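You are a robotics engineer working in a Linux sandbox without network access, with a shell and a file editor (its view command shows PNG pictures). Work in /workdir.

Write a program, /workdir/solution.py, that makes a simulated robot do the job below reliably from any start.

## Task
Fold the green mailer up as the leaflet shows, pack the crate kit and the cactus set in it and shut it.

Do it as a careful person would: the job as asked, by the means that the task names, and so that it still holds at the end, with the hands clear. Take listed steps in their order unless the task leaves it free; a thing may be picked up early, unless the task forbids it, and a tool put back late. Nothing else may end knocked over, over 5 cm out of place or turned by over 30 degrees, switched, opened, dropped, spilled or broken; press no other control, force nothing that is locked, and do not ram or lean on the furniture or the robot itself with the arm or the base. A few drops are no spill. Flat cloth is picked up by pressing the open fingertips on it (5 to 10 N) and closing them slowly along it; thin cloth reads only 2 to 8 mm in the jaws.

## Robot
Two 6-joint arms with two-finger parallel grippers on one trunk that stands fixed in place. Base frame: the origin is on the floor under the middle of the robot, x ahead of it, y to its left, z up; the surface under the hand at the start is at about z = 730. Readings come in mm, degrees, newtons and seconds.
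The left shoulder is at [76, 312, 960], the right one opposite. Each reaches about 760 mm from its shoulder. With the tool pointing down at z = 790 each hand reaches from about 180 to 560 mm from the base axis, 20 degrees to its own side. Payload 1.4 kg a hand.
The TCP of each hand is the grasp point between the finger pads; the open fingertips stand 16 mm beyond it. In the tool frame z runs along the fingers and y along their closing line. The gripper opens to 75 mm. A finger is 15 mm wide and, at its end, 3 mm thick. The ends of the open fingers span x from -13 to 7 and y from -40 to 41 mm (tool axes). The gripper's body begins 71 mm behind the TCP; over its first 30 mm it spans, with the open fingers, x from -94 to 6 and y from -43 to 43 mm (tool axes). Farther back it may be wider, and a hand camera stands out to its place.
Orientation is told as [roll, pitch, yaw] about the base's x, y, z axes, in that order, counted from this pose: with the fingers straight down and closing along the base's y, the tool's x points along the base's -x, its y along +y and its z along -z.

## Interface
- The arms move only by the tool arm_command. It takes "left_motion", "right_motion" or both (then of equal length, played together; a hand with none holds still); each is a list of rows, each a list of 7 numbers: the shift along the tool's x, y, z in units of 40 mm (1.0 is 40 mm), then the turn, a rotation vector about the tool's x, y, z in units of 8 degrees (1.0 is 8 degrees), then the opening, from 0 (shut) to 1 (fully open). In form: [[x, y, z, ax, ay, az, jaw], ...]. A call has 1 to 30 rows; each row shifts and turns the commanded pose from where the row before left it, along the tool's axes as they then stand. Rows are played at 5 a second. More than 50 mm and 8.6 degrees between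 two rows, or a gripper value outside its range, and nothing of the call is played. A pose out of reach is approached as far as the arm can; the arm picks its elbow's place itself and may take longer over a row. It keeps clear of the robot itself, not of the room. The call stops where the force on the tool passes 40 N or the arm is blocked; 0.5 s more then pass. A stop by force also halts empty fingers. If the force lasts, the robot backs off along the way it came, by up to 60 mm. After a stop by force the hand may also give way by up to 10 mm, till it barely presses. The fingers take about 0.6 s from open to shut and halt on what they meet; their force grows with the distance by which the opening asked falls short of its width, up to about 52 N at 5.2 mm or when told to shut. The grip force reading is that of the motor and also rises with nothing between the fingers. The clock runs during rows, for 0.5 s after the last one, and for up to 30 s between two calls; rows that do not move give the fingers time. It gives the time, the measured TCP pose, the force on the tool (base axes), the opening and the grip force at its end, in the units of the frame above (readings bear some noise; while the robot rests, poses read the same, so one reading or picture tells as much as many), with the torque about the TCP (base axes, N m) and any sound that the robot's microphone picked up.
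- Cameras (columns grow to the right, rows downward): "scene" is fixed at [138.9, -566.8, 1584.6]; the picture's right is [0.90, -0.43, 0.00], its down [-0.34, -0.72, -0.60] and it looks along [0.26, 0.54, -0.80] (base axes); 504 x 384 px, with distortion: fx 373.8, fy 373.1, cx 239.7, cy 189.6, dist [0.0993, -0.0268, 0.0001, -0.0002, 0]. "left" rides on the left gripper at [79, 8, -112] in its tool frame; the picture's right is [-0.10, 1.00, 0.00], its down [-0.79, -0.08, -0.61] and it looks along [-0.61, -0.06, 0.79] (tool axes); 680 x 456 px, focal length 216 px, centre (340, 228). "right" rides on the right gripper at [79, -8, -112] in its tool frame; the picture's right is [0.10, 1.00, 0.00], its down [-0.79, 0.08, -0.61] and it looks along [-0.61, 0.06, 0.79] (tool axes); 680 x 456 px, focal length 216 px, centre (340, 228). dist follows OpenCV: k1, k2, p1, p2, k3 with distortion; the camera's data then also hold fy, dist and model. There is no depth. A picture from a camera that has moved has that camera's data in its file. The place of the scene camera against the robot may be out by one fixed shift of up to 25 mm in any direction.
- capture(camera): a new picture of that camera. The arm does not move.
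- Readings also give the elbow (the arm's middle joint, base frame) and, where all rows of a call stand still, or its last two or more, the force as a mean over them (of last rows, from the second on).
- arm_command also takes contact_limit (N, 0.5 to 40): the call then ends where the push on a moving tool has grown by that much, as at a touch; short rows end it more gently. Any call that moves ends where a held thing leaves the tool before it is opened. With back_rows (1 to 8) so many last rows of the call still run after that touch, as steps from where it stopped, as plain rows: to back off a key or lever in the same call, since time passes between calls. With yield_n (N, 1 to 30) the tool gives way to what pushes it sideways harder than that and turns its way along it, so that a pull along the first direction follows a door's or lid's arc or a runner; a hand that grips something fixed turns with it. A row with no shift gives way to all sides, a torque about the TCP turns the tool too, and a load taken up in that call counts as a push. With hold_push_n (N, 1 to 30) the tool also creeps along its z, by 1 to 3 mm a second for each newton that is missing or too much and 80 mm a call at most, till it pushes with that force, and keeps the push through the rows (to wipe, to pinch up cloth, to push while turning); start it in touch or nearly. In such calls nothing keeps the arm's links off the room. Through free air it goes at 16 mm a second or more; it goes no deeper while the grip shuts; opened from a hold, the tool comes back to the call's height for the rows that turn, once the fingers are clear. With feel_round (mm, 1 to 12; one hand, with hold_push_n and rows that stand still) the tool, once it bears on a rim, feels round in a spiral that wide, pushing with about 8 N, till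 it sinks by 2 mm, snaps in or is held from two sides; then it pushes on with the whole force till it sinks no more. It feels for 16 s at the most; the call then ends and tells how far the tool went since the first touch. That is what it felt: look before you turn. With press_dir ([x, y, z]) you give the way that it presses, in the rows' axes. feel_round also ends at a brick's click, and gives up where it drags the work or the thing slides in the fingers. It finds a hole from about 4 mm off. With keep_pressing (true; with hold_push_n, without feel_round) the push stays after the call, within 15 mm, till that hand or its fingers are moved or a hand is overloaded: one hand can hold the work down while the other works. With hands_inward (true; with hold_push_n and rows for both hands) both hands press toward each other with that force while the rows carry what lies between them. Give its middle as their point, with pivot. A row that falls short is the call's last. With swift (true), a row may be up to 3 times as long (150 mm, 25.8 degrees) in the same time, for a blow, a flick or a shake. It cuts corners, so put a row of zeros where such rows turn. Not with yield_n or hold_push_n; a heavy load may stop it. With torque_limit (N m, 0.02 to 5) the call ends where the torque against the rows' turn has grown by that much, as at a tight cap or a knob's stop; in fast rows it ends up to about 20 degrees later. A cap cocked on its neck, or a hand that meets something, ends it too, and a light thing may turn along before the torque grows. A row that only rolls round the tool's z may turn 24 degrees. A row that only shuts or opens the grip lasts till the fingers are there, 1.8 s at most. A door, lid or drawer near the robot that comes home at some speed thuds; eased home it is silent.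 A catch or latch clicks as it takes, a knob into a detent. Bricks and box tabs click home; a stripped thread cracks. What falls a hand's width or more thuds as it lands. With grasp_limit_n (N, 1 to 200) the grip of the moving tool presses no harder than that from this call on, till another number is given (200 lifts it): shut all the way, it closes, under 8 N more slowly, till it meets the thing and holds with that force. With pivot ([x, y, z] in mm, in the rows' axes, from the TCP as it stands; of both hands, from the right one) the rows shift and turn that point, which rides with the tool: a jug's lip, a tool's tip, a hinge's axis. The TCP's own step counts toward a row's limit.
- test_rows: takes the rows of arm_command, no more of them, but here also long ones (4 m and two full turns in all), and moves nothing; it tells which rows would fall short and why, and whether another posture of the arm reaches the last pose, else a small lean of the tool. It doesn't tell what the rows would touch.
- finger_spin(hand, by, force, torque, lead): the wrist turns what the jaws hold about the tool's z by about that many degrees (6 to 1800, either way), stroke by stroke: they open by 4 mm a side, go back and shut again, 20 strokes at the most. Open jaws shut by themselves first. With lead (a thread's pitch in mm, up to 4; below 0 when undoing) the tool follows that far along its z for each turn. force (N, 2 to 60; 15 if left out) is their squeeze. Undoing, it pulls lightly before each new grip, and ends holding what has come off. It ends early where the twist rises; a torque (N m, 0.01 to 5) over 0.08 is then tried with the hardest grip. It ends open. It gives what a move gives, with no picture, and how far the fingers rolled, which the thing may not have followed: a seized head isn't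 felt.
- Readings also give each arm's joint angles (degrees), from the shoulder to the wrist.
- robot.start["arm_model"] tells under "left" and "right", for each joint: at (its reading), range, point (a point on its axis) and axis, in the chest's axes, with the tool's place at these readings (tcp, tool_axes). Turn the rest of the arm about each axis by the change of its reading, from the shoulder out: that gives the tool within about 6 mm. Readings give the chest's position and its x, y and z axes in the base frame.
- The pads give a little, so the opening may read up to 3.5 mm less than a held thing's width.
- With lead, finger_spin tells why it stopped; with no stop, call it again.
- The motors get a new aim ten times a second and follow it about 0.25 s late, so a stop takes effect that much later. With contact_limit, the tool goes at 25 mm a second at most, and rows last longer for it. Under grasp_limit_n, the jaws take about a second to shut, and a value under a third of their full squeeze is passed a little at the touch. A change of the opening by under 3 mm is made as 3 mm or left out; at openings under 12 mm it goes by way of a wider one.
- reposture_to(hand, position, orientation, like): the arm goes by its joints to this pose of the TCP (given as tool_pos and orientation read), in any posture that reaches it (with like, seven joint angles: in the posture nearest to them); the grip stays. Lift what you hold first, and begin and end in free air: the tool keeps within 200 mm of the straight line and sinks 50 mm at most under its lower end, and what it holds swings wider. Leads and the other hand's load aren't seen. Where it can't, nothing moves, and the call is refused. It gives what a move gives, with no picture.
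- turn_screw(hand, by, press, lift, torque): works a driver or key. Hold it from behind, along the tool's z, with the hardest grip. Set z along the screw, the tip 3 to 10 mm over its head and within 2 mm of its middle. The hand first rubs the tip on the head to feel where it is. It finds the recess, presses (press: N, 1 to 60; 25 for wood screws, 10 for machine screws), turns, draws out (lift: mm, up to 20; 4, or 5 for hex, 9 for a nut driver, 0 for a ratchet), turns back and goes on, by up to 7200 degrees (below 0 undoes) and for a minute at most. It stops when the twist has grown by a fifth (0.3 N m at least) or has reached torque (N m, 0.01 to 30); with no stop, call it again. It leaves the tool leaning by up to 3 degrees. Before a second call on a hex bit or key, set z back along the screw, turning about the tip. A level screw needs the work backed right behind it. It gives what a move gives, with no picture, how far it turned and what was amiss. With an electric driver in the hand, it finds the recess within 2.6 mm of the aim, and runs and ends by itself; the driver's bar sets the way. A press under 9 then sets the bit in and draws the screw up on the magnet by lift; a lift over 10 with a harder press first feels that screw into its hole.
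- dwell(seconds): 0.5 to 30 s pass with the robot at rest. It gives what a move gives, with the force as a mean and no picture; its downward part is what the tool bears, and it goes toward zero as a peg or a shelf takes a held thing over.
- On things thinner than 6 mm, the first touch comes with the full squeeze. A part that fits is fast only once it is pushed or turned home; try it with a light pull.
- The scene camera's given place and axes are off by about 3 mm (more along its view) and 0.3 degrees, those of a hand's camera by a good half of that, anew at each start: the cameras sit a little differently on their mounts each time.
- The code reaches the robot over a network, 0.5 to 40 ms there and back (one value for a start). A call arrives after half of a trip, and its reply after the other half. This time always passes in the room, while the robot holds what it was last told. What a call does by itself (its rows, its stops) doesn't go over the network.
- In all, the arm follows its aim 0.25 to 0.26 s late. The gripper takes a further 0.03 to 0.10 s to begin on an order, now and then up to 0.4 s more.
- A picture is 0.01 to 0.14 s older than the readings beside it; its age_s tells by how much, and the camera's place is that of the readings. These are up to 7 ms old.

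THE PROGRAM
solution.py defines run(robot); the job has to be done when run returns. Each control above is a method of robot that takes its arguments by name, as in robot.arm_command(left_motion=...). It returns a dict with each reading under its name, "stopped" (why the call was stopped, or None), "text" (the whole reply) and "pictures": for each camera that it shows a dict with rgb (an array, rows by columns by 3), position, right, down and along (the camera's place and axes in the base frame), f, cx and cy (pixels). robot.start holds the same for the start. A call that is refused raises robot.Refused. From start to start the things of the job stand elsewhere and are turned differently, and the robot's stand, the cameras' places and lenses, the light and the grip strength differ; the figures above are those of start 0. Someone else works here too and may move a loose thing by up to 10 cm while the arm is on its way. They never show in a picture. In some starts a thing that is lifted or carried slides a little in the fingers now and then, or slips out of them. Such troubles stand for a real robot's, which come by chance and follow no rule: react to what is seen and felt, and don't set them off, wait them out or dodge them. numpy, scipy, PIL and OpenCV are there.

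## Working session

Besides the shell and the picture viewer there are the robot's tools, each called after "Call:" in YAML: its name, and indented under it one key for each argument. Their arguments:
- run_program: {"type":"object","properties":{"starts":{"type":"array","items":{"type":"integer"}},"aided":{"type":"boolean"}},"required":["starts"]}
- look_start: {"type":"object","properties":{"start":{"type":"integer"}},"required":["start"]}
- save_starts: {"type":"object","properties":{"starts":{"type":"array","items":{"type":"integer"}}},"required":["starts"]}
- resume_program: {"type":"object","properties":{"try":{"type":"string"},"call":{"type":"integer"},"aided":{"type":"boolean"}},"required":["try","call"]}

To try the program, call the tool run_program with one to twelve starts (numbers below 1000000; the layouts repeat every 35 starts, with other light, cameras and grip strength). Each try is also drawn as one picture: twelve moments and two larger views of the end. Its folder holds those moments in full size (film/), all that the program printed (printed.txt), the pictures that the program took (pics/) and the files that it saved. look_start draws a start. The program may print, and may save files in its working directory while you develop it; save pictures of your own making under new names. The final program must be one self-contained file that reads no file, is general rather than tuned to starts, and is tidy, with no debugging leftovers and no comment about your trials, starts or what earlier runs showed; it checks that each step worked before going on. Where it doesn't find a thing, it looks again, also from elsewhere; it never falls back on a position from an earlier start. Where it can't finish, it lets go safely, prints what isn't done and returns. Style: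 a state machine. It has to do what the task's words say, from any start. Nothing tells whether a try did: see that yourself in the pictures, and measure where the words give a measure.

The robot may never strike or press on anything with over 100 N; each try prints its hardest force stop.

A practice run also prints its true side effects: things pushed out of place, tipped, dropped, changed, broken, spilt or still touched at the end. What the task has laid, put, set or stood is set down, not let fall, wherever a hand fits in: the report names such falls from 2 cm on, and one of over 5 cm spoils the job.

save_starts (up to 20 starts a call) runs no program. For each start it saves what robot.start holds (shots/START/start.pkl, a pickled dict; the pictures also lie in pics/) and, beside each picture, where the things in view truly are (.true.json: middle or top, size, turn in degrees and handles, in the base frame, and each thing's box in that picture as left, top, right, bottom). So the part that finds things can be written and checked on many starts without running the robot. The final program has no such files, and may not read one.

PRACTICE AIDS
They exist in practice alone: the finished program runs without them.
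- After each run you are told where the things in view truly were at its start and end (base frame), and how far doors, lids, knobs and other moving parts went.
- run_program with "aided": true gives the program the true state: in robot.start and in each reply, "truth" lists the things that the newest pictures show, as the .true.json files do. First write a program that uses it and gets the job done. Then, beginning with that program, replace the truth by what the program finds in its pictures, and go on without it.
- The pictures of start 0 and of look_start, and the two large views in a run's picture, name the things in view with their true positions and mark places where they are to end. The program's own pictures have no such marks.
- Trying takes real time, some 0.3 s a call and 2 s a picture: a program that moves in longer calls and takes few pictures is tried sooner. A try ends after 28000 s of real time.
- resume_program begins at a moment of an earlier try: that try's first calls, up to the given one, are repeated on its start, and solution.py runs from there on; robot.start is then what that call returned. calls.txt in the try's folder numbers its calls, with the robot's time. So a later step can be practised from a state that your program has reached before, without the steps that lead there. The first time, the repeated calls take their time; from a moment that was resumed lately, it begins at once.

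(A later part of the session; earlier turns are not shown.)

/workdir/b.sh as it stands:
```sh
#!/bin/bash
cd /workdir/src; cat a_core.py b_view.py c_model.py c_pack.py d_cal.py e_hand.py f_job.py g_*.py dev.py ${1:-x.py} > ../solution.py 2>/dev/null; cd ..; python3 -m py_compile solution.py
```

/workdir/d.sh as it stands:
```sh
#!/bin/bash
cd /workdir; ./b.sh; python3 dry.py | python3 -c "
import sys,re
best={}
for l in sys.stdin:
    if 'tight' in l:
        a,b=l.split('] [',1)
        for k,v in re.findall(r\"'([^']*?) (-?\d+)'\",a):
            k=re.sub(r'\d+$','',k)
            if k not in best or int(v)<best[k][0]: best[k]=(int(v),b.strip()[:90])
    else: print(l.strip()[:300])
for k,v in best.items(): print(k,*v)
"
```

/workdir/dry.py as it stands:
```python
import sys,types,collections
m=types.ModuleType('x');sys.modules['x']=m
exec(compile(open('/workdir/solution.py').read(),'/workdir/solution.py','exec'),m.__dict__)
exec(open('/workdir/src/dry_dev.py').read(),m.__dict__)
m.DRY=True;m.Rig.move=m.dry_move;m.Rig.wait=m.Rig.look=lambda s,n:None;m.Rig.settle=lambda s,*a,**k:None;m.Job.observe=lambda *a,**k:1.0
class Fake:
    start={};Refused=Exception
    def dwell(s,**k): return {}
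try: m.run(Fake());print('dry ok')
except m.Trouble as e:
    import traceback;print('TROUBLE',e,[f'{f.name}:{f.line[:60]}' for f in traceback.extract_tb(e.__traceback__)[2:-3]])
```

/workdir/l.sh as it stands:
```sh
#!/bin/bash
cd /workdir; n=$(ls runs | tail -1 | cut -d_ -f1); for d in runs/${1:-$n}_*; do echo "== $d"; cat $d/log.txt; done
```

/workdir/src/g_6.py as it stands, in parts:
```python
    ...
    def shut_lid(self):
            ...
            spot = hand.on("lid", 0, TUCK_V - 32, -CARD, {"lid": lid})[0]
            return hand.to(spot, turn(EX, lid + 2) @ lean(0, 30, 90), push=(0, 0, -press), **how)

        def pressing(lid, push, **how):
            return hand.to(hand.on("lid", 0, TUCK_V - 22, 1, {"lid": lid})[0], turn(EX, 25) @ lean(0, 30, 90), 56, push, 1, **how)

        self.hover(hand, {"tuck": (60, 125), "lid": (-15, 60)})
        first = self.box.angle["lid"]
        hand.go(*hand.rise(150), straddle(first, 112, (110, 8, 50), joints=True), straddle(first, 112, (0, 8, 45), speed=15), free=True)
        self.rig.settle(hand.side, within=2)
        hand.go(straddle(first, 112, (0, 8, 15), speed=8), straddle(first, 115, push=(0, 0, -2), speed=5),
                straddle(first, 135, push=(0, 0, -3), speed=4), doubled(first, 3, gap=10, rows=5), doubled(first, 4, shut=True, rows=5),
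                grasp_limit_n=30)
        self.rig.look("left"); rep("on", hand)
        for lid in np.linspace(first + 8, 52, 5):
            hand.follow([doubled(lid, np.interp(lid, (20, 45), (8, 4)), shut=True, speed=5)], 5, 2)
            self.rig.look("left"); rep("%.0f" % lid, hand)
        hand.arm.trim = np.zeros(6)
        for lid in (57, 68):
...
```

```bash
cd /workdir && cat src/g_1.py src/g_2.py src/g_3.py src/g_4.py src/g_5.py
```

```text
    def stroke(self, strokes, gap, press, jaw_yaw=None):
        """Of several paths on the table, slides the fingertips along the one that a hand reaches best."""
        choices = []
        for path in strokes:
            for hand in (self.left, self.right):
                for yaw in range(-45, 46, 45):
                    for pitch in (-30, -20, -10, 0, 10):
                        R = from_rpy(0, pitch, yaw)
                        margin = min(hand.arm.reach(p, R) for p in (path[0], path[-1]))
                        cost = 0.1 * abs(pitch) + 0.02 * abs(yaw) + 0.02 * abs(path[0][0] - 330) - 0.01 * hand.arm.sign * path[0][1]
                        choices.append((min(margin, 15) - cost, len(choices), hand, R, path))
        _, _, hand, R, path = max(choices)
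        path = [p + EZ * heel(R) for p in path]
        (self.left if hand is self.right else self.right).park()
        push = np.r_[unit(path[-1] - path[0])[:2] * 0.35 * press, -press]
        hand.go(*hand.rise(40), Way(path[0] + 40 * EZ, R, jaw=gap / OPEN, joints=True), Way(path[0], speed=10),
                Way(push=(0, 0, -press), rows=3), *[Way(p, push=push, speed=8) for p in path[1:]], Way(rows=1))
        here = np.r_[hand.arm.pose()[0][:2], path[-1][2]]
        hand.go(Way(here, push=(0, 0, -0.7 * press), rows=2), Way(push=NO_PUSH, rows=2), Way(here + 110 * EZ, speed=20), free=True)
        return hand

    def drag(self, shift):
        """Drags the blank under two fingertips, which slip a little."""
        shift = np.r_[shift, 0] * min(1.1, 90 / np.linalg.norm(shift))
        first = self.box.at(0, 10, CARD) - shift / 4
        hand = self.stroke([[first, first + shift]], 70, 12)
        self.box.place = self.box.place + shift * 0.75
        return hand

    def swing(self, spin):
        """Turns the blank by pushing the long edge of a side wall."""
        box, strokes, s = self.box, [], np.sign(spin)
        for end in (-1, 1):
            centre, spot = box.at(-80 * end, 45, 0), box.at(182 * end, -51 * end * s, 0)
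            strokes.append([centre + turn(EZ, t) @ (spot - centre) for t in np.linspace(-2.5 * s, spin, 5)])
        hand = self.stroke(strokes, 0, 4)
        box.place = box.place + vec(0, 0, spin)
        return hand

    def bring(self, goal):
        """Slides the flat blank to a place, turning it about its middle."""
        for _ in range(30):
            spin = wrap(goal[2] - self.box.place[2])
            shift = (Mailer(goal).at(*MIDDLE) - self.box.at(*MIDDLE))[:2]
            if np.linalg.norm(shift) > (30 if abs(spin) > 3 else 10):
                hand = self.drag(shift)
            elif abs(spin) > 3:
                hand = self.swing(np.clip(spin, -24, 24))
            else:
                return
            view = self.rig.look(hand.side)
            self.box.search([view], 48, 12)
            note("moved", self.box.fit([view]), views=[view], job=self)
        raise Trouble("the blank does not slide into place")

    def fold_front(self):
        actor, holder, box = self.right, self.left, self.box
        R = lean(0, 25, 90)
        holder.park()
        actor.go(*actor.travel(vec(60, -80, 50), R, OPEN, 60), free=True)
        self.observe(["right"])
        actor.peel((58, -HALF_V), (0, -1), FRONT_V - HALF_V, R, 48, 19)
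        box.angle["front"] = 14
        self.observe(["right"], {"front": (0, 40)})
        save("peeled", self)
        self.flip_front()

    def flip_front(self):
        actor, holder, box = self.right, self.left, self.box
        R = lean(8, 28, 90)
        holder.press(60, 24, lean(3), OPEN, 24)

        def contact(angle):
            out, over = vec(0, -cos(angle), sin(angle)), vec(0, sin(angle), cos(angle))
            hinge = vec(60, -HALF_V, CARD / 2)
            if angle < 80:
                spot = hinge + 57.5 * out - 15 * EZ + vec(0, 2, 0)
                spot[2] = max(spot[2], heel(R) + 0.5)
            else:
                spot = hinge + 43 * out - 1.5 * over - EZ * heel(R) * cos(angle)
            return spot, 3.6 * over - out * np.interp(angle, (30, 60), (5, 0))

        first = box.angle["front"]
        spot, push = contact(first)
        actor.go(*actor.travel(spot + vec(0, -7, 0), R, OPEN, 45, -1), actor.to(spot, finger=-1, speed=4),
                 actor.to(push=vec(0, 5, 0), finger=-1, rows=2))
        rep("at edge", actor, holder, finger=-1)
        actor.go(*[actor.to(spot, R, push=push, finger=-1, speed=8)
                   for spot, push in map(contact, (25, 35, 45, 55, 65, 80, 95, 110, 125, 140, 150, 163))])
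        self.rig.wait(15)
        rep("held", actor, holder, finger=-1)
        box.angle["front"] = 85
        actor.go(*[actor.to(contact(t)[0], push=NO_PUSH, finger=-1, speed=12) for t in (140, 120, 100, 80)],
                 actor.to(vec(60, -75, 60), finger=-1))
        actor.go(*actor.rise(100))
        holder.go(*holder.rise(100))
        self.observe(["left", "right"], {"front": (30, 100)})

    def wall_grip(self, hand, u, tip=0.0, shift=(0, 0, 0), **how):
        """A waypoint for fingers on both faces of the front wall, which leans out by `tip` more than at rest."""
        slant = 90 - self.box.angle["front"] + tip
        return hand.to(vec(u, -HALF_V - 28 * sin(slant), CARD / 2 + 28 * cos(slant)) + shift,
                       turn(EX, slant) @ lean(0, 22, 90), **how)

    def take_wall(self, hand, u):
        hand.go(*hand.travel(vec(u + 15, -HALF_V - 5, 72), lean(4, 22, 90), 40, 75), self.wall_grip(hand, u, speed=10), free=True)
        self.rig.settle(hand.side, within=1.5)
        hand.go(hand.to(gap=0, rows=4), grasp_limit_n=200)
        rep("took", hand)
        if hand.arm.gap < 0.8:
            raise Trouble("the fingers missed the front wall")

    def raise_back(self):
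        actor, holder, box = self.right, self.left, self.box

        def fork(rise, angle, u=72, shift=(0, 0, 0), **how):
            out, share = vec(0, cos(angle), sin(angle)), angle / 90
            hinge = vec(u, -HALF_V, CARD / 2) + 2 * HALF_V * vec(0, cos(rise), sin(rise))
            return actor.to(hinge + 115 * out + shift, tool_frame(-vec(1, -0.2 + 0.1 * share, 0.12 + 0.22 * share), -out), **how)

        up, R = vec(0, -15, 70), lean(30)
        actor.park()
        self.take_wall(holder, 25)
        holder.go(self.wall_grip(holder, 25, 0, (0, 0, 15), speed=8), self.wall_grip(holder, 25, 29, up, speed=10))
        actor.go(*actor.rise(110), fork(0, 0, 175, up + vec(0, -20, 14), gap=OPEN, joints=True), fork(0, 0, 72, up, speed=15))
        actor.go(actor.to(gap=0, rows=4), grasp_limit_n=200)
        self.rig.move(left=[self.wall_grip(holder, 25, 17, rows=8)], right=[fork(16, 16, rows=8)])
        holder.go(holder.to(gap=36, rows=3), self.wall_grip(holder, 40, 17, (0, -10, 45), speed=12),
                  holder.to(vec(20, -25, 80), R, OPEN, speed=15), holder.to(vec(20, -3, 24), speed=12))
        self.rig.move(left=[holder.to(vec(20, -3, CARD + heel(R)), rows=6), holder.to(push=bear(R, 18), rows=3)],
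                      right=[fork(0, 31, push=(0, -0.8, 1.4), rows=6), actor.to(rows=3)])
        actor.go(*[fork(0, t, shift=5 * vec(0, -sin(t), cos(t)), gap=20, push=1.8 * vec(0, -sin(t), cos(t)), speed=10)
                   for t in (45, 60, 75, 88)])
        actor.go(actor.to(gap=0, rows=4))
        self.rig.look("right"); rep("up", actor, holder)
        far = np.linalg.norm(actor.where()[1:] - (HALF_V, CARD / 2))
        box.angle["back"] = 75
        self.rig.move(left=[holder.to(push=NO_PUSH, rows=3), holder.to(vec(30, -25, 85), speed=12), holder.to(vec(90, -40, 200), speed=25)],
                      right=[actor.to(push=NO_PUSH, rows=3)])
        actor.go(actor.to(actor.where() + vec(0, -5, 25), push=NO_PUSH, speed=10))
        out = -actor.axes()[:, 0]
        spot = (actor.where() + (140 - far) * unit(out * (0, 1, 1))) * (0, 1, 1) + 15 * EX
        self.take_lid(holder, spot, np.degrees(np.arctan2(out[2], out[1])))
        actor.go(actor.to(gap=45, push=NO_PUSH, rows=3), actor.back(90))
        actor.park()

    def take_lid(self, hand, spot, angle):
        """Grips the standing lid from above, over the tuck flap."""
        R = turn(EX, angle - 90) @ lean(0, 24, 90)
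        hand.go(*hand.travel(spot - 90 * R[:, 2], R, OPEN, 200), hand.to(spot, speed=15), free=True)
        hand.go(hand.to(gap=0, rows=4))
        rep("lid", hand)
        if hand.arm.gap < 0.8:
            raise Trouble("the fingers missed the lid")

    def set_back(self, top=144):
        """Tips the gripped lid over the base, which bears on the table, until the back crease has set."""
        hand, box = self.left, self.box

        def tipped(rise, wall, load, **how):
            lid = wall + 7 * load
            spot = vec(15, -HALF_V, CARD / 2) + sum(r * vec(0, cos(t), sin(t)) for r, t in ((97, rise), (58, wall), (82, lid)))
            return hand.to(spot, turn(EX, lid - 90) @ lean(0, 24, 90), push=(0, 0, -2.5 * load), **how)

        box.place = vec(400, 0, -90)
        hand.go(tipped(45, 98, 0, speed=10), tipped(60, 120, 0, speed=10))
        for rise, wall in ((40, 124), (20, 128), (0, 132), (0, top)):
            hand.go(tipped(rise, wall, 1, speed=8))
        self.rig.wait(15)
        self.rig.look("right"); rep("held", hand)
        box.angle["back"] = 85
        hand.go(tipped(0, 120, 0.6, speed=10), tipped(1, 100, 0.3, speed=10), tipped(1, 86, 0, speed=10))
        hand.go(hand.to(gap=50, rows=3), hand.back(85))
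        hand.park()
        self.observe(["left", "right", "scene"], {"back": (50, 100), "lid": (-10, 30), "right wing": (-10, 40), "front": (70, 95)})

    def let_go(self, hand):
        hand.go(hand.to(gap=40, push=NO_PUSH, rows=3), hand.back(55))
        hand.park(100)

    def lid_grip(self, hand, wall, lift=0.0, tip=0.0, **how):
        """A waypoint for fingers on both faces of the standing lid, with the back wall at this angle."""
        spot = hand.on("lid", 25, LID_V + 84, -CARD / 2, {"back": wall})[0]
        return hand.to(spot + lift * EZ, turn(EX, wall + tip + self.box.angle["lid"] - 90) @ lean(0, 35, 90), **how)

    def hold_lid(self, hand, wall=86):
        """Takes the standing lid from above and stands the back wall nearly upright on the table."""
        R = turn(EX, 6) @ lean(0, 35, 90)
        spot = hand.on("lid", 25, LID_V + 84, -CARD / 2)[0] + 8 * EY
        hand.go(*hand.travel(spot - 85 * R[:, 2], R, OPEN, 200), hand.to(spot, speed=15), free=True)
        hand.go(self.lid_grip(hand, wall, speed=8), hand.to(gap=0, rows=6), hand.to(push=(0, 0, -4), rows=3), grasp_limit_n=200)
        self.box.angle["back"] = wall
        rep("lid", hand)
        if hand.arm.gap < 0.8:
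            raise Trouble("the fingers missed the lid")

    def leave_lid(self, hand):
        R = turn(EX, 6) @ lean(0, 35, 90)
        hand.go(hand.to(push=NO_PUSH, rows=2), hand.to(gap=OPEN, rows=3), hand.to(hand.where() - 85 * R[:, 2] + 8 * EY, R, speed=15))
        hand.park()

    def fold_ear(self, side, end):
        actor, holder = self.pair(side)
        name = "%s %s ear" % (side, end)
        if end == "back":
            self.hold_lid(holder)
        else:
            self.take_wall(holder, 38)
            holder.go(holder.to(push=(0, 0, -6), rows=2))
        for attempt in range(4):
            self.hover(actor, {"back": (65, 95), name: (-10, 115)})
            if self.box.angle[name] > 76 or attempt == 3:
                break
            self.push_ear(actor, name)
        (self.leave_lid if end == "back" else self.let_go)(holder)
        actor.park()
        if self.box.angle[name] <= 76:
            raise Trouble("the %s does not stay in" % name)

    def push_ear(self, hand, name):
        """Pushes an ear round its crease with the shut fingers, and holds it until the crease has set."""
        back = "back" in name
        top = 157 if back else 144

        def contact(angle, load=0.0, shift=(0, 0, 0), **how):
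            spot, inward = hand.on(name, EAR_U + 34, 60 if back else -67, 5, {name: angle})
            R = turn(EZ, np.interp(angle, (0, 90, 150), (10, -25, -46))) @ lean(0, 52) if back else lean(0, 44, 90)
            spot[2] = 16 if back else 19
            return hand.to(spot + shift, R, 0, load * inward, **how)

        first = self.box.angle[name] - 25
        away = vec(55, 5, 30) if back else vec(20, -5, 55)
        hand.go(*hand.rise(70), contact(first, shift=away, speed=20), contact(first, speed=12))
        for t in (*np.arange(first + 35, top - 10, 25), top):
            if hand.follow([contact(t, 1.5, speed=8)], 6, 2) > 12:
                break
        else:
            self.rig.wait(12)
        rep("%.0f" % t, hand)
        self.box.angle[name] = 0.6 * t
        hand.ease()
        hand.go(*[contact(a, speed=10) for a in np.linspace(t - 25, min(t - 30, 70), 3)],
                contact(min(t - 30, 70), shift=(40, 0, 35), speed=15))

    def hover(self, hand, ranges):
        """Looks at the mailer from over the hand's own side of it."""
        hand.go(*hand.travel(vec(175, -10, 90), lean(10, 28), 0, 90), free=True)
        return self.observe([hand.side], ranges, 10)

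    def roll_side(self, side):
        """Lifts the side panel, rolls it over the ears and pinches it till its tab is in the slot."""
        actor, holder = self.pair(side)
        outer, top, inner = (side + part for part in (" outer", " top", " inner"))

        def under(angle, reach=108, shift=(0, 0, 0), **how):
            spot = actor.on(outer, HALF_U + reach, -3, 5, {outer: angle})[0]
            return actor.to(spot + shift, lean(28, np.interp(angle, (30, 90), (50, 40))), 0, **how)

        def over(angle, **how):
            roll = np.interp(angle, (0, 60, 90, 120, 150), (40, 27, 25, 19, 10))
            spot, inward = actor.on(inner, INNER_U + 42, -3, np.interp(angle, (60, 130), (4, 0)),
                                    {outer: 90, top: min(angle, 90), inner: max(0, angle - 90)})
            gap = max(0.0, (np.interp(angle, (0, 45, 90, 130), (80, 94, 93, 87)) - spot[0]) / cos(roll))
            return actor.to(spot, lean(28, roll), gap, inward * np.interp(angle, (90, 140), (1.5, 0)), finger=-1, **how)

        self.hold_lid(holder, 85)
        self.hover(actor, {"back": (60, 95)})
        actor.go(under(0, 150, (0, 0, 50), speed=20), free=True)
        holder.go(self.lid_grip(holder, 86, 54, 3, push=NO_PUSH, speed=8))
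        self.rig.settle(holder.side, within=2)
        actor.go(under(0, 145, (0, 0, 20), speed=12), under(0, 108, (0, 0, 18), speed=10), under(0, 108, (0, 0, 46), speed=8))
        self.rig.move(**{side: [under(30, rows=8)], holder.side: [self.lid_grip(holder, 82, 8, rows=8)]})
        self.rig.settle(holder.side, within=2)
        holder.go(self.lid_grip(holder, 77, push=(0, 0, -4), rows=4))
        actor.go(*[under(t, speed=12) for t in (45, 60, 75, 88)])
        rep("up", actor, holder)
        self.box.angle.update({outer: 80, top: 7, inner: 7, "back": 80})
        self.observe([side], {outer: (50, 95), "back": (65, 95)}, 6)
        if self.box.angle[outer] < 65:
            raise Trouble("the %s wall did not rise" % side)
        holder.go(self.lid_grip(holder, 87, push=(0, -1.5, -4), speed=4))
        actor.go(*[over(t, speed=8) for t in (15, 40, 65, 90, 110, 130, 146)])
        rep("over", actor, finger=-1)
        self.leave_lid(holder)
        clicked = self.lock_tab(actor)
        self.box.angle.update({name: 90 for name in (outer, top, inner, side + " front ear", side + " back ear")}, front=87, back=86)
        self.hover(actor, {outer: (40, 95), "back": (70, 95)})
        actor.park()
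        if not clicked:
            raise Trouble("the %s tab is not in its slot" % side)

    def lock_tab(self, hand):
        """Pinches the doubled wall, its tab riding over the base, then rocks the hand to drive the tab down."""
        def pinch(w, roll, gap, **how):
            return hand.to(vec(75, -3, w), lean(28, roll), gap, finger=-1, shut=True, **how)

        heard = len(self.rig.sounds)
        for attempt in range(3):
            hand.go(hand.to(vec(53, -3, 18), lean(28, -7 - 3 * attempt), 37, NO_PUSH, finger=-1, speed=4))
            hand.go(pinch(20, -7 - 3 * attempt, 15, rows=8), pinch(20, 0, 10, rows=4), grasp_limit_n=25)
            rep("shut", hand, finger=-1)
            if hand.arm.gap < 13:
                hand.go(hand.to(push=(0, 0, -14 - 3 * attempt), rows=3), pinch(18, -16 - 3 * attempt, 20, rows=8), pinch(18, 0, 10, rows=6))
                rep("rocked", hand, finger=-1)
            clicked = any("click" in sound for sound in self.rig.sounds[heard:])
            if clicked:
                break
        hand.go(hand.to(push=NO_PUSH, rows=2), hand.to(gap=30, rows=3), hand.to(vec(80, -25, 75), lean(28, 15), 36, speed=12),
                grasp_limit_n=200)
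        return clicked

    def spot(self, pack, hand, centre, span, level=TABLE_Z):
        """Tells whether the hand's camera shows the pack near a place."""
        view = self.rig.look(hand.side)
        found = pack.find(view, centre, span, level)
        note("pack", pack.name[:4], np.round(pack.scores[:2], 2).tolist(), pack.place, self.rig.robot.truth.get(pack.name, {}).get("centre"), self.rig.robot.truth.get(pack.name, {}).get("yaw"), views=[view], job=None)
        return found

    def seek(self, pack):
        """Searches the table from both sides for a pack; gives the hand on its side."""
        for x, pitch in ((450, -18), (330, -5)):
            for hand in self.pair(pack.side):
                s = hand.arm.sign
                hand.go(*hand.rise(120), Way(vec(x, 230 * s, 900), from_rpy(0, pitch, 0), jaw=1, joints=True), free=True)
                found = self.spot(pack, hand, (x + 80, 170 * s), 240)
                pack.side = hand.side if not found else "left" if pack.place[1] > self.box.place[1] else "right"
                if not found or pack.side != hand.side:
                    hand.park()
                if found:
                    return self.pair(pack.side)[0]
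        raise Trouble("the %s is not in sight" % pack.name)

    def grip_for(self, pack, hand):
        """The tool axes with which the hand best takes the pack by two sides, or None."""
        tool = hand.flip[:, None] * lean(0, PACK_ROLL, 90) * vec(1, hand.flip[0], 1)
        tools = [turn(EZ, pack.place[2] + yaw) @ tool for yaw in range(0, 360, 180 if pack.half[0] > 30 else 90)]
        margins = [min(hand.arm.reach(pack.at(z=z), R) for z in (5, 90)) for R in tools]
        return tools[np.argmax(margins)] if max(margins) > 10 else None

    def pull_near(self, pack, hand):
        """Drags a pack toward the hand's shoulder, under the fingertips."""
        first = pack.at(z=TALL)
        way = vec(400, 240 * hand.arm.sign, first[2]) - first
        last = first + way * min(1.0, 130 / np.linalg.norm(way))
        bearing = np.degrees(np.arctan2(*(first - hand.arm.points[0])[1::-1]))
        tools = [R for R in (from_rpy(0, -pitch, bearing) for pitch in range(10, 71, 5)) if hand.arm.reach(first + 45 * EZ, R) > 8]
        if not tools:
            raise Trouble("the %s lies out of reach" % pack.name)
        R, press = tools[0], 6.0
        up = heel(R) * EZ
        hand.go(*hand.rise(70), Way(first + 45 * EZ, R, jaw=0.4, joints=True), Way(first + up, speed=8), Way(push=(0, 0, -press), rows=3),
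                Way(last + up, push=(*unit(way)[:2] * 0.35 * press, -press), speed=10), Way(rows=2))
        rep("pulled", hand)
        here = np.r_[hand.arm.pose()[0][:2], (last + up)[2]]
        hand.go(Way(here, push=NO_PUSH, rows=3), Way(here + 80 * EZ, jaw=1, speed=15), free=True)
        pack.place[:2] = here[:2]
        return self.spot(pack, hand, here, 90)

    def take(self, pack):
        """Picks a pack up from the table; gives the hand that holds it."""
        hand, seen = self.seek(pack), True
        for _ in range(8):
            hand = hand if seen else self.seek(pack)
            R, expected = self.grip_for(pack, hand), pack.at()
            if R is None:
                seen = self.pull_near(pack, hand)
                continue
            hand.go(*hand.rise(90), Way(pack.at(z=90), R, jaw=1, joints=True), Way(pack.at(z=50), speed=15), free=True)
            seen = self.spot(pack, hand, expected, 60)
            R = self.grip_for(pack, hand)
            if not seen or R is None or np.linalg.norm(pack.at() - expected) > 25:
                continue
            width = 2 * pack.half[int(abs(R[:, 1] @ (pack.at(1) - pack.at())) < 0.7)]
            hand.go(Way(pack.at(z=28), R, speed=8), free=True)
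            self.rig.settle(hand.side, within=1.5)
            hand.go(Way(pack.at(z=7), R, speed=6), Way(jaw=0, rows=7), grasp_limit_n=25)
            rep("gripped", hand)
            if abs(hand.arm.gap - width) < 5:
                hand.go(Way(pack.at(z=90), speed=10), free=True)
                if abs(hand.arm.gap - width) < 5:
                    return hand
            hand.go(Way(jaw=1, rows=3), *hand.rise(90))
            seen = False
        raise Trouble("the %s cannot be picked up" % pack.name)

    def stow(self, pack, level):
        """Sets a pack down in the middle of the box, this high over the table."""
        hand = self.take(pack)
        R, width = lean(11, PACK_ROLL, 90), hand.arm.gap
        hand.go(hand.to(vec(250, -20, 95), R, joints=True), hand.to(vec(120, -100, 100), speed=20), free=True)
        self.observe([hand.side], {"back": (75, 95)})
        hand.go(hand.to(vec(0, -5, 85), speed=15), free=True)
        self.rig.settle(hand.side, within=1.5)
        rep("over", hand)
        hand.go(hand.to(vec(0, 0, level + 30), speed=8), hand.to(vec(0, 1, level + 15), speed=5), hand.to(rows=2))
        rep("down", hand)
        hand.go(hand.to(gap=width + 6, rows=4), hand.to(vec(12, -2, 70), speed=10), hand.to(vec(30, -12, 100), gap=OPEN, speed=12),
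                grasp_limit_n=200, free=True)
        found = self.spot(pack, hand, self.box.at(0, 0, 0), 45, TABLE_Z + level)
        hand.park()
        return found
```

```bash
cd /workdir && cat src/c_model.py src/dev.py; cat crop.py
```

```text
# ---------------------------------------------------------------- the mailer
# Box axes: u along the long side, v toward the lid, w up; the origin lies under the middle of the base.
CARD = 3.0
HALF_U, HALF_V = 83.2, 48.6  # the base's creases
EAR_U, WING_U = 80.0, 72.0
TOP_U, INNER_U, END_U = 141.3, 148.1, 204.5
FRONT_V, LID_V, TUCK_V, TIP_V = 106.0, 106.7, 200.3, 252.4
SIGN = {"left": -1, "right": 1}
SURE, LIKELY = 0.68, 0.5  # shares of the outline that fit a picture
OTHER = {"left": "right", "right": "left"}


def mirrored(half, flip):
    return half + [(u * flip[0], v * flip[1]) for u, v in half[::-1]]


def cut_pattern():
    """Each panel's parent, the way it lies from its crease, the crease's distance, and its outline."""
    tuck = [(67.5, TUCK_V), (67.5, 232.4), (64.8, 242.4), (57.5, 249.7), (47.5, TIP_V)]
    ear = [(EAR_U, 51.5), (120.5, 51.5), (124.8, 55.5), (124.8, 88), (99.5, 103), (EAR_U, 104)]
    wing = [(WING_U, 108.7), (82, 111), (92, 116.4), (100, 122.7), (109.5, 133), (121.2, 149), (121.2, 176.7),
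            (WING_U, 194)]
    panels = {
        "base": (None, (0, 0), 0, mirrored([(HALF_U, -HALF_V), (HALF_U, HALF_V)], (-1, 1))),
        "front": ("base", (0, -1), HALF_V, mirrored([(EAR_U, -HALF_V), (EAR_U, -FRONT_V)], (-1, 1))),
        "back": ("base", (0, 1), HALF_V, mirrored([(EAR_U, HALF_V), (EAR_U, LID_V)], (-1, 1))),
        "lid": ("back", (0, 1), LID_V, mirrored([(WING_U, LID_V), (WING_U, TUCK_V)], (-1, 1))),
        "tuck": ("lid", (0, 1), TUCK_V, mirrored(tuck, (-1, 1))),
    }
    for side, s in SIGN.items():
        for name, parent, crease, outline in (
                ("front ear", "front", EAR_U, [(u, -v) for u, v in ear]),
                ("back ear", "back", EAR_U, ear),
                ("wing", "lid", WING_U, wing),
                ("outer", "base", HALF_U, mirrored([(HALF_U, 49.8), (TOP_U, 49.8)], (1, -1))),
                ("top", side + " outer", TOP_U, mirrored([(TOP_U, 45.9), (INNER_U, 45.5)], (1, -1))),
                ("inner", side + " top", INNER_U, mirrored([(INNER_U, 45.5), (END_U, 42.6)], (1, -1)))):
            panels[side + " " + name] = (parent, (s, 0), crease, [(s * u, v) for u, v in outline])
    return panels


class Panel:
    """One flat piece of the blank, in the axes of the unfolded blank."""

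    def __init__(self, name, parent, way, crease, outline):
        self.name, self.parent = name, parent
        self.way = vec(*way, 0)
        self.hinge, self.axis = self.way * crease + EZ * CARD / 2, np.cross(self.way, EZ)
        self.corners = np.array(outline, float)
        self.sides = np.roll(self.corners, -1, 0) - self.corners
        self.normals = np.array([unit([d[1], -d[0]]) for d in self.sides])
        self.normals *= np.sign(self.normals[0] @ (self.corners[0] - self.corners.mean(0)))
        self.offsets = (self.normals * self.corners).sum(1)

    def holds(self, uv):
        return (uv @ self.normals.T < self.offsets).all(-1)

    def rim(self, panels):
        """Points along the outline, their outward normals, and whether the card is cut there."""
        rows = []
        for a, d, n in zip(self.corners, self.sides, self.normals):
            count = max(1, int(np.linalg.norm(d) / 4))
            rows += [[*(a + d * (k + 0.5) / count), 0, *n, 0] for k in range(count)]
        points, normals = np.array(rows)[:, :3], np.array(rows)[:, 3:]
        cut = ~np.any([p.holds((points + 0.8 * normals)[:, :2]) for p in panels], axis=0)
        plain = ~cut | (np.abs(points[:, :2]).min(1) > 12)  # all but the thumb notch and the tabs
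        return points[plain], normals[plain], cut[plain]


PANELS = {name: Panel(name, *data) for name, data in cut_pattern().items()}
RIMS = {name: panel.rim(PANELS.values()) for name, panel in PANELS.items()}


def lineage(name):
    return [name] + lineage(PANELS[name].parent) if PANELS[name].parent else []


class Mailer:
    """Where the mailer lies and how far each crease is folded."""

    def __init__(self, place, angles=None):
        self.place = np.array(place, float)
        self.angle = dict(angles or {name: 0.0 for name in PANELS})

    @property
    def R(self):
        return turn(EZ, self.place[2])

    def at(self, *uvw):
        return vec(*self.place[:2], TABLE_Z) + self.R @ vec(*uvw)

    def toward(self, *uvw):
        return self.R @ vec(*uvw)

    def local(self, point):
        return (point - self.at(0, 0, 0)) @ self.R

    def frames(self):
        out = {"base": (self.R, self.at(0, 0, 0))}
        for name, panel in PANELS.items():
            if panel.parent:
                R, p = out[panel.parent]
                fold = turn(panel.axis, self.angle[name])
                out[name] = R @ fold, p + R @ (panel.hinge - fold @ panel.hinge)
        return out

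    def depth(self, frames, origin, rays, levels):
        """How far along each ray the first panel is met."""
        nearest = np.full(len(rays), np.inf)
        for name, (R, p) in frames.items():
            o, d = (origin - p) @ R, rays @ R
            for w in levels:
                t = (w - o[2]) / (d[:, 2] + 1e-12)
                met = (t > 0) & (t < nearest) & PANELS[name].holds(o[:2] + t[:, None] * d[:, :2])
                nearest[met] = t[met]
        return nearest

    def outline(self, view, names=PANELS):
        """The rim points where green should end in this picture: panel, point, pixel, normal."""
        frames, parts = self.frames(), []
        for name in names:
            (R, p), (points, normals, cut) = frames[name], RIMS[name]
            face = CARD if (view.p - p) @ R[:, 2] > CARD / 2 else 0.0
            near, far = ((points + EZ * w) @ R.T + p for w in (face, CARD - face))
            parts.append((np.full(len(cut), list(PANELS).index(name)), near, far, normals @ R.T,
                          np.cross(normals, EZ) @ R.T, cut))
        owner, near, far, out, along, cut = (np.concatenate(x) for x in zip(*parts))
        uv = view.project(near)
        n = (view.project(near + along) - uv)[:, ::-1] * (1, -1)
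        n /= np.linalg.norm(n, axis=1)[:, None] + 1e-9
        n *= np.sign(((view.project(near + out) - uv) * n).sum(1))[:, None]
        band = ((view.project(far) - uv) * n).sum(1)
        thick = ~cut & (band > 0)  # a fold's back is green as well
        near[thick], uv[thick] = far[thick], view.project(far[thick])
        z = (near - view.p) @ view.R[:, 2]
        ok = (z > 20) & (sample(view.free, uv) > 0.99)
        owner, near, uv, n, band, cut, z = (x[ok] for x in (owner, near, uv, n, band, cut, z))
        ok = self.depth(frames, view.p, view.rays(uv), [CARD / 2]) > z - 4
        inside, close, beyond = (np.isfinite(self.depth(frames, view.p, view.rays(uv + k * n), [0.0, CARD]))
                                 for k in (-3.5, 2.0, 4.5))
        ok &= inside & ((cut & (band > 1.6)) | ~(close | beyond))
        return owner[ok], near[ok], uv[ok], n[ok]

    def matches(self, view, reach, names=PANELS):
        """Rim points with their panel, the pixels from there to the green's edge, and the way to it."""
        owner, points, uv, n = self.outline(view, names)
        off, found = view.edges(uv, n, reach)
        return owner, points, np.where(found, off, np.inf), n

    def fit(self, views, loose=(), shift=10.0, names=PANELS, reaches=(12, 8, 5, 3, 2)):
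        """Moves the place, the `loose` creases and, slightly, the cameras until the outline lies on the
        pictures' edges; gives the share of the outline that fits."""
        loose, own = list(loose), 3 + len(loose)
        spread = np.r_[shift, shift, shift / 3, [12.0] * len(loose), np.tile([1.2] * 3 + [0.5] * 3, len(views))]
        first = np.r_[self.place, [self.angle[k] for k in loose], np.zeros(6 * len(views))]
        moves = np.array([[k in lineage(name) for k in loose] for name in PANELS], bool)
        x = np.r_[first[:own], np.ravel([view.nudge for view in views])]
        for reach in reaches:
            frames, rows, errors = self.frames(), [], []
            for number, view in enumerate(views):
                owner, points, off, n = self.matches(view, reach, names)
                pulls = [EX, EY, np.cross(EZ, points - self.at(0, 0, 0)) * np.radians(1)]
                for i, k in enumerate(loose):
                    (R, p), panel = frames[k], PANELS[k]
                    pulls.append(np.cross(R @ panel.axis, points - R @ panel.hinge - p)
                                 * np.radians(1) * moves[owner, i, None])
                pulls += [-EX, -EY, -EZ] + [np.cross(a, view.p - points) * np.radians(1) for a in (EX, EY, EZ)]
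                uv, jac = view.project(points), np.zeros((len(n), len(x)))
                jac[:, np.r_[:own, own + 6 * number + np.arange(6)]] = np.column_stack(
                    [((view.project(points + d) - uv) * n).sum(1) for d in pulls])
                rows.append(jac)
                errors.append(off)
            off = np.concatenate(errors)
            jac, err, step = np.vstack(rows)[np.isfinite(off)], off[np.isfinite(off)], np.zeros(len(x))
            for _ in range(6):
                weight = 0.2 / (1 + ((err - jac @ step) / max(0.7, reach / 4)) ** 2)
                normal = jac.T @ (jac * weight[:, None]) + np.diag(spread ** -2.0)
                step = np.linalg.solve(normal, jac.T @ (err * weight) + (first - x) / spread ** 2)
            x = x + step
            self.place = x[:3].copy()
            self.angle.update(zip(loose, x[3:]))
            for view, nudge in zip(views, x[own:].reshape(-1, 6)):
                view.mend(nudge)
        return (np.abs(err - jac @ step) < 1.5).sum() / max(len(off), 40)

    def scan(self, views, name, low, high):
        """Tries one crease's angles; keeps the best and gives how many rim points speak for it."""
        names = [k for k in PANELS if name in lineage(k)]
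        angles, scores = np.arange(low, high + 0.1, 2.0 if len(names) > 2 else 3.0), []
        for angle in angles:
            self.angle[name] = angle
            off = np.concatenate([self.matches(view, 4, names)[2] for view in views])
            scores.append((1.75 * np.exp(-off ** 2 / 8) - 0.75).sum())
        self.angle[name] = angles[np.argmax(scores)]
        return max(scores)

    def track(self, views, ranges, shift):
        """Finds the place and the creases that lie somewhere in their ranges; gives the share that fits."""
        steady = [k for k in PANELS if not set(lineage(k)) & set(ranges)]
        for names in (steady, PANELS):
            self.fit(views, (), shift, names)
            for name, span in ranges.items():
                self.scan(views, name, *span)
        return self.fit(views, ranges, shift, reaches=(4, 3, 2))

    def cover(self, views, places):
        """For each place: how well the mailer's shape covers green and leaves the rest free."""
        own = Mailer((0, 0, 0), self.angle).frames()
        grid = np.mgrid[-208:209:13, -104:254:13].reshape(2, -1).T + 0.1
        body = np.vstack([np.pad(grid[PANELS[name].holds(grid)], ((0, 0), (0, 1))) @ R.T + p + R[:, 2] * CARD / 2
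                          for name, (R, p) in own.items()])
        c, s = np.cos(np.radians(places[:, 2:])), np.sin(np.radians(places[:, 2:]))
        points = np.stack([places[:, :1] + c * body[:, 0] - s * body[:, 1],
                           places[:, 1:2] + s * body[:, 0] + c * body[:, 1], 0 * c + body[:, 2]], -1)
        return sum(sample(np.clip((view.green - GREEN) * 40, -1, 1) * view.free, view.project(points)).mean(1)
                   for view in views)

    def search(self, views, span, spin):
        """Looks for the mailer within `span` mm and `spin` degrees of its last place."""
        step = max(span / 12, 4.0)
        while step > 2:
            ks, turns = np.arange(-span, span + 1, step), np.arange(-spin, spin + 0.1, step / 2)
            places = self.place + np.stack(np.meshgrid(ks, ks, turns), -1).reshape(-1, 3)
            scores = np.concatenate([self.cover(views, part) for part in np.array_split(places, len(places) // 2000 + 1)])
            self.place = places[scores.argmax()]
            span, spin, step = step * 1.5, step * 0.75, step / 2.5
        return scores.max()

    def locate(self, views, ranges, shift):
        """Tracks the mailer, searching ever wider while the outline does not fit; gives the share that fits."""
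        guesses = [{name: angle} for name in list(ranges)[:1] for angle in np.linspace(*ranges[name], 6)] or [{}]
        best = (-1.0, None)
        for span, guess in [(0, {})] + [(span, guess) for span in (40, 110) for guess in guesses]:
            trial = Mailer(self.place, {**self.angle, **guess})
            for view in views:
                view.mend(np.zeros(6))
            if span:
                trial.search(views, span, span / 4)
            share = trial.track(views, ranges, 10 if span else shift)
            if share > best[0] + 0.02:
                best = share, trial
            if share > SURE:
                break
        if best[0] > LIKELY:
            self.place, self.angle = best[1].place, best[1].angle
        return best[0]


# ======================= dev helpers
import pickle, time, os, json
np.set_printoptions(precision=1,suppress=True,linewidth=200)
LOGF=None;DRY=False;JOB=None
def log(*a):
    global LOGF
    if DRY: return
    if LOGF is None: LOGF=open('log.txt','a')
    print(*[f'{x:.2f}' if isinstance(x,float) else x for x in a],file=LOGF,flush=True)
SHORT={'front wall':('F','front'),'back wall':('B','back'),'lid':('lid','lid'),'tuck flap':('tuck','tuck')}
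for s_,c_ in(('left','L'),('right','R')):
    SHORT.update({s_+' '+a:(c_+b,s_+' '+c) for a,b,c in(('front ear','fe','front ear'),('back ear','be','back ear'),('outer wall','o','outer'),('wall top','t','top'),('inner wall','i','inner'),('lid wing','w','wing'))})
class Spy:
    def __init__(s,robot,n=0):
        s.robot=robot;s.n=n;s.start=robot.start;s.Refused=robot.Refused;s.truth={};s.told={};s.last='';s.fresh={};s.t=0;s.take(robot.start)
    def take(s,r):
        s.t=r.get('t',s.t)
        if r.get('truth'):
            s.fresh={t['name']:t for t in r['truth']};s.truth.update(s.fresh)
    def __getattr__(s,k):
        f=getattr(s.robot,k)
        def g(**kw):
            old=s.fresh;r=f(**kw);s.n+=1;s.take(r)
            if k=='capture' and s.last=='capture': s.fresh={**old,**s.fresh}
            s.last=k
            if k=='arm_command':
                ex=[l[:150] for l in r['text'].split('\n') if not l.startswith(('left_','right_','chest','t:')) and 'joints allow' not in l]
                if ex: log('   #',s.n,ex)
            return r
        return g
    def now(s): return {v[1]:s.truth['green mailer '+k]['now'] for k,v in SHORT.items() if 'green mailer '+k in s.truth}
    def angles(s):
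        o=' '.join(f"{v[0]}={s.fresh['green mailer '+k]['now']:.0f}" for k,v in SHORT.items() if 'green mailer '+k in s.fresh and abs(s.fresh['green mailer '+k]['now']-s.told.get(k,0))>1.5)
        s.told.update({k:s.fresh['green mailer '+k]['now'] for k,v in SHORT.items() if v[0]+'=' in o})
        m=s.fresh.get('green mailer')
        return o+(f" |{m['centre'][0]:.0f},{m['centre'][1]:.0f},{m['yaw']:.0f}"+(f" tilt {m['tilt']}" if m['tilt'] else '') if m else '')
def reg():
    import sys,types
    m=types.ModuleType('sol');m.__dict__.update(globals());sys.modules['sol']=m
    for v in list(globals().values()):
        if isinstance(v,type) and v.__module__==__name__: v.__module__='sol'
def save(name,job):
    if DRY: return
    reg();r=job.rig.robot;job.rig.robot=None
    pickle.dump((job,r.n),open(f'ck_{name}.pkl','wb'));job.rig.robot=r
    log('CHECKPOINT',name,'call',r.n,'t',r.t)
def load(path,robot):
    global JOB
    reg();JOB,n=pickle.load(open('/workdir/runs/'+path,'rb'))
    JOB.rig.robot=Spy(robot,n);return JOB
def new(robot):
    global JOB
    JOB=Job(Spy(robot));return JOB
def note(*a,views=None,job=None,quiet=False,ranges=()):
    if DRY: return
    spy=JOB.rig.robot;t=spy.now()
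    if views:
        b=JOB.box;reg()
        pickle.dump(([{k:x for k,x in v.__dict__.items() if k not in('green','mix','arm')} for v in views],b.place,b.angle,t),open(f'ob_{spy.n:03d}.pkl','wb'))
    if quiet: return
    if job:
        b=job.box;fr=[v for k,v in SHORT.items() if 'green mailer '+k in spy.fresh]
        log(spy.n,*a,b.place,' '.join(f'{v[0]}~{b.angle[v[1]]:.0f}' for v in SHORT.values() if v[1] in ranges or v in fr and abs(b.angle[v[1]]-t[v[1]])>4),'::',spy.angles())
    else: log(spy.n,*a)
def rep(tag,*hs,finger=0):
    if DRY: return
    f=lambda x:'('+','.join(f'{v:.0f}' for v in x)+')'
    log(JOB.rig.robot.n,tag,*[f"{h.side[0]}:{f(h.where(finger))} e{f(h.flip*(h.box.R.T@(h.arm.pose()[0]-h.arm.aim()[0])))} F{f(h.flip*(h.box.R.T@h.arm.force))} g{h.arm.gap:.0f}" for h in hs],'::',JOB.rig.robot.angles())
def cheat(job):
    if not DRY: job.box.angle.update(job.rig.robot.now())
def guard(f):
    def run(robot):
        try: f(robot)
        except Exception as e:
            if DRY: raise
            import traceback;log('EXC',repr(e)[:200],[f'{x.name}:{x.line[:50]}' for x in traceback.extract_tb(e.__traceback__)[1:] if x.name not in('go','move','send')][-3:])
    return run
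#!/usr/bin/env python3
"""crop.py RUN indices (0=first, -1=last).. : zoomed scene crops (or hand pictures) -> tmp/a.png"""
import sys,glob,cv2,numpy as np,os,json
run=sorted(glob.glob('/workdir/runs/'+sys.argv[1]+'*'))[-1];ims=[]
for n in sys.argv[2:]:
    f=sorted(glob.glob(run+'/pics/*.png'),key=lambda f:int(os.path.basename(f).split('_')[0]))[int(n)];im=cv2.imread(f)
    if 'scene' in f:
        c=json.load(open(f[:-3]+'json'));d=np.array([390,0,790])-c['position'];z=d@c['along']
        x,y=int(c['cx']+c['f']*(d@c['right'])/z),int(c['cy']+c['f']*(d@c['down'])/z);k=int(c['f']/z*210)
        im=cv2.resize(cv2.getRectSubPix(im,(2*k,2*k),(x,y)),(400,400),interpolation=cv2.INTER_CUBIC)
    else: im=cv2.resize(im[::-1,::-1],(596,400),interpolation=cv2.INTER_AREA)
    im=(255*(im/255.)**.7).astype(np.uint8);cv2.putText(im,n,(5,18),0,0.6,(0,255,255),2);ims.append(im)
cv2.imwrite('/workdir/tmp/a.png',np.hstack(ims))
```

```bash
cd /workdir && sed -i 's/straddle(first, 112,/straddle(first, 118,/g; s/straddle(first, 115, push/straddle(first, 118, push/' src/g_6.py && ./d.sh; cat runs/064_*/log.txt | tail -20
```

```text
dry ok
tuck/R -6 'follow:self.trace([way])', 'trace:self.go(*ways[k:k + step])']
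436 seen r 0.90 [416.4   6.7 -85.1] lid~3 tuck~97 :: F=90 B=90 tuck=99 Lo=90 Lt=82 Li=98 Lw=85 Ro=90 Rt=84 Ri=96 Rw=89 |417,-5,-87
439 on r:(2,48,130) e(2,-1,-7) F(-1,-1,1) g35 :: lid=2 tuck=125 |417,-5,-87
442 15 r:(3,33,127) e(3,0,-5) F(-1,2,1) g31 :: lid=8 tuck=133 |413,-6,-88
444 27 r:(2,19,126) e(1,-1,1) F(-1,2,2) g31 :: lid=11 tuck=135 |403,-6,-87
447 39 r:(-1,14,122) e(-1,6,6) F(-1,3,3) g31 :: lid=15 tuck=141 |401,-5,-86
450 51 r:(-3,4,110) e(-3,6,5) F(-1,3,3) g32 :: lid=24 tuck=146 |397,-4,-85
453 68 r:(-3,-8,94) e(-3,3,6) F(1,1,6) g32 :: lid=42 Lw=88 |396,-4,-86
455 home r:(1,-7,81) e(1,15,15) F(1,-2,12) g56 :: lid=40 tuck=100 |370,-7,-87 tilt 9
459 seen r 0.31 [416.4   6.7 -85.1] lid~90 tuck~90 Lw~90 :: lid=18 tuck=109 Lw=85 Rfe=89 |388,-82,-167 tilt 67
461 end ::  |389,-82,-167 tilt 67
CHECKPOINT shut call 461 t 986.00
```

Call:
resume_program:
  try: "062_start0"
  call: 433
  aided: true

```text
start 0: the program ran to its end; ended at 987 s after 31 calls; force stops 0; side effects: none; picture: runs/065_start0/film.png
truly, at the start (base frame, mm): green mailer middle [398.0, 28.0, 731.0], turned -102.0 degrees; crate kit middle [585.0, 206.0, 738.0], turned -118.0 degrees; green mailer inside top [402.0, 27.0, 733.0], turned -102.0 degrees; cactus set middle [526.0, -179.0, 738.0], turned -158.0 degrees; stair tread middle [271.0, -570.0, 772.0], turned -180.0 degrees; stair tread middle [368.0, -570.0, 772.0], turned -180.0 degrees; newel post middle [470.0, -542.0, 769.0], turned 180.0 degrees; glazed roof panel middle [118.0, -560.0, 738.0], turned 180.0 degrees; stair tread middle [271.0, -662.0, 772.0], turned -180.0 degrees; stair tread middle [368.0, -662.0, 772.0], turned -180.0 degrees; pole sleeve middle [520.0, -542.0, 763.0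], turned 180.0 degrees; green mailer left inner wall middle [434.0, 200.0, 731.0], turned to -0.0 degrees (shut 90.0, open 0.0); tiled stair base middle [520.0, -675.0, 839.0], turned 180.0 degrees; green mailer right inner wall middle [363.0, -145.0, 731.0], turned to -0.0 degrees (shut 90.0, open 0.0); green mailer left wall top middle [428.0, 169.0, 731.0], turned to -0.0 degrees (shut 90.0, open 0.0); green mailer right wall top middle [369.0, -114.0, 731.0], turned to -0.0 degrees (shut 90.0, open 0.0)
truly, at the end (base frame, mm): green mailer middle [410.0, -9.0, 731.0], turned -87.0 degrees; cactus set middle [415.0, -7.0, 758.0], turned -93.0 degrees; green mailer right wall top middle [414.0, -89.0, 790.0], turned to 83.5 degrees (shut 90.0, open 0.0); green mailer right lid wing middle [410.0, -81.0, 792.0], turned to 89.4 degrees (shut 90.0, open 0.0); green mailer right outer wall middle [415.0, -92.0, 761.0], turned to 89.6 degrees (shut 90.0, open 0.0); green mailer left wall top middle [406.0, 72.0, 790.0], turned to 81.6 degrees (shut 90.0, open 0.0); green mailer left outer wall middle [406.0, 75.0, 761.0], turned to 89.6 degrees (shut 90.0, open 0.0); green mailer left lid wing middle [403.0, 64.0, 792.0], turned to 88.3 degrees (shut 90.0, open 0.0); green mailer left inner wall middle [406.0, 68.0, 762.0], turned to 97.6 degrees (shut 90.0, open 0.0); green mailer lid middle [416.0, -8.0, 811.0], turned to 62.1 degrees (shut 90.0, open 0.0); green mailer tuck flap middle [369.0, -11.0, 807.0], turned to 106.0 degrees (shut 90.0, open 0.0); green mailer front wall middle [362.0, -11.0, 760.0], turned to 89.5 degrees (shut 90.0, open 0.0); newel post middle [470.0, -542.0, 769.0], turned 180.0 degrees; pole sleeve middle [520.0, -542.0, 763.0],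 turned 180.0 degrees; mailer leaflet middle [755.0, -1.0, 863.0], turned -93.0 degrees; stair tread middle [368.0, -570.0, 772.0], turned -180.0 degrees
truly, parts that move: green mailer left inner wall turns from 90 (shut) to 0 (open) degrees: -0 at the start, -0 to 97.7 on the way, 97.6 at the end; green mailer right inner wall turns from 90 (shut) to 0 (open) degrees: -0 at the start, -0 to 95.7 on the way, 95.7 at the end; green mailer left wall top turns from 90 (shut) to 0 (open) degrees: -0 at the start, -0 to 81.6 on the way, 81.6 at the end; green mailer right wall top turns from 90 (shut) to 0 (open) degrees: -0 at the start, -0 to 83.6 on the way, 83.5 at the end; green mailer left lid wing turns from 90 (shut) to 0 (open) degrees: 85.4 at the start, 85.3 to 89 on the way, 88.3 at the end; green mailer left outer wall turns from 90 (shut) to 0 (open) degrees: 89.6 at the start, 89.6 to 89.6 on the way, 89.6 at the end; green mailer tuck flap turns from 90 (shut) to 0 (open) degrees: 98.9 at the start, 98.9 to 172 on the way, 106 at the end; green mailer lid turns from 90 (shut) to 0 (open) degrees: 0.2 at the start, 0.2 to 91.5 on the way, 62.1 at the end
```

```bash
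cd /workdir && ./l.sh
```

```text
== runs/065_start0
436 seen r 0.90 [416.4   6.9 -85. ] lid~3 tuck~97 :: F=90 B=90 tuck=99 Lo=90 Lt=82 Li=98 Lw=85 Ro=90 Rt=84 Ri=96 Rw=89 |417,-5,-87
439 on r:(2,40,119) e(4,-5,-2) F(1,-5,4) g6 :: lid=5 tuck=172 |417,-5,-86
442 11 r:(3,31,118) e(3,-7,-2) F(3,-2,11) g6 :: lid=13 |417,-5,-86
445 21 r:(3,21,114) e(3,-6,-3) F(2,-4,8) g6 :: lid=24 |419,-5,-86
448 32 r:(-0,19,107) e(-0,2,-5) F(0,1,2) g6 :: lid=36 Lw=87 |429,-1,-86
450 42 r:(1,8,102) e(1,-0,-3) F(-1,2,4) g6 :: lid=43 |426,-3,-86 tilt 1
452 52 r:(1,-0,93) e(1,-1,-4) F(0,-1,3) g6 :: lid=54 |424,-4,-86
454 57 r:(2,-0,97) e(3,5,-1) F(-0,2,2) g32 :: lid=51 tuck=131 |419,-5,-86
456 68 r:(2,-7,88) e(1,3,-0) F(1,-0,4) g32 :: lid=62 |419,-5,-86
458 home r:(3,-21,59) e(3,1,-5) F(-1,1,5) g56 :: lid=92 tuck=103 Lw=89 |407,-8,-87
462 seen r 0.82 [410.5   4.  -85.1] lid~65 tuck~90 :: lid=62 tuck=106 |410,-9,-87
464 end ::  |410,-9,-87
CHECKPOINT shut call 464 t 986.80
```

```bash
cd /workdir && ls runs/065_start0/pics | tail -12; ./crop.py 065 -4 -3 -1; grep -i -n "sound\|click" runs/065_start0/*.txt | head
```

```text
514_left.json
514_left.png
516_left.json
516_left.png
518_left.json
518_left.png
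520_left.json
520_left.png
525_right.json
525_right.png
527_left.json
527_left.png
```

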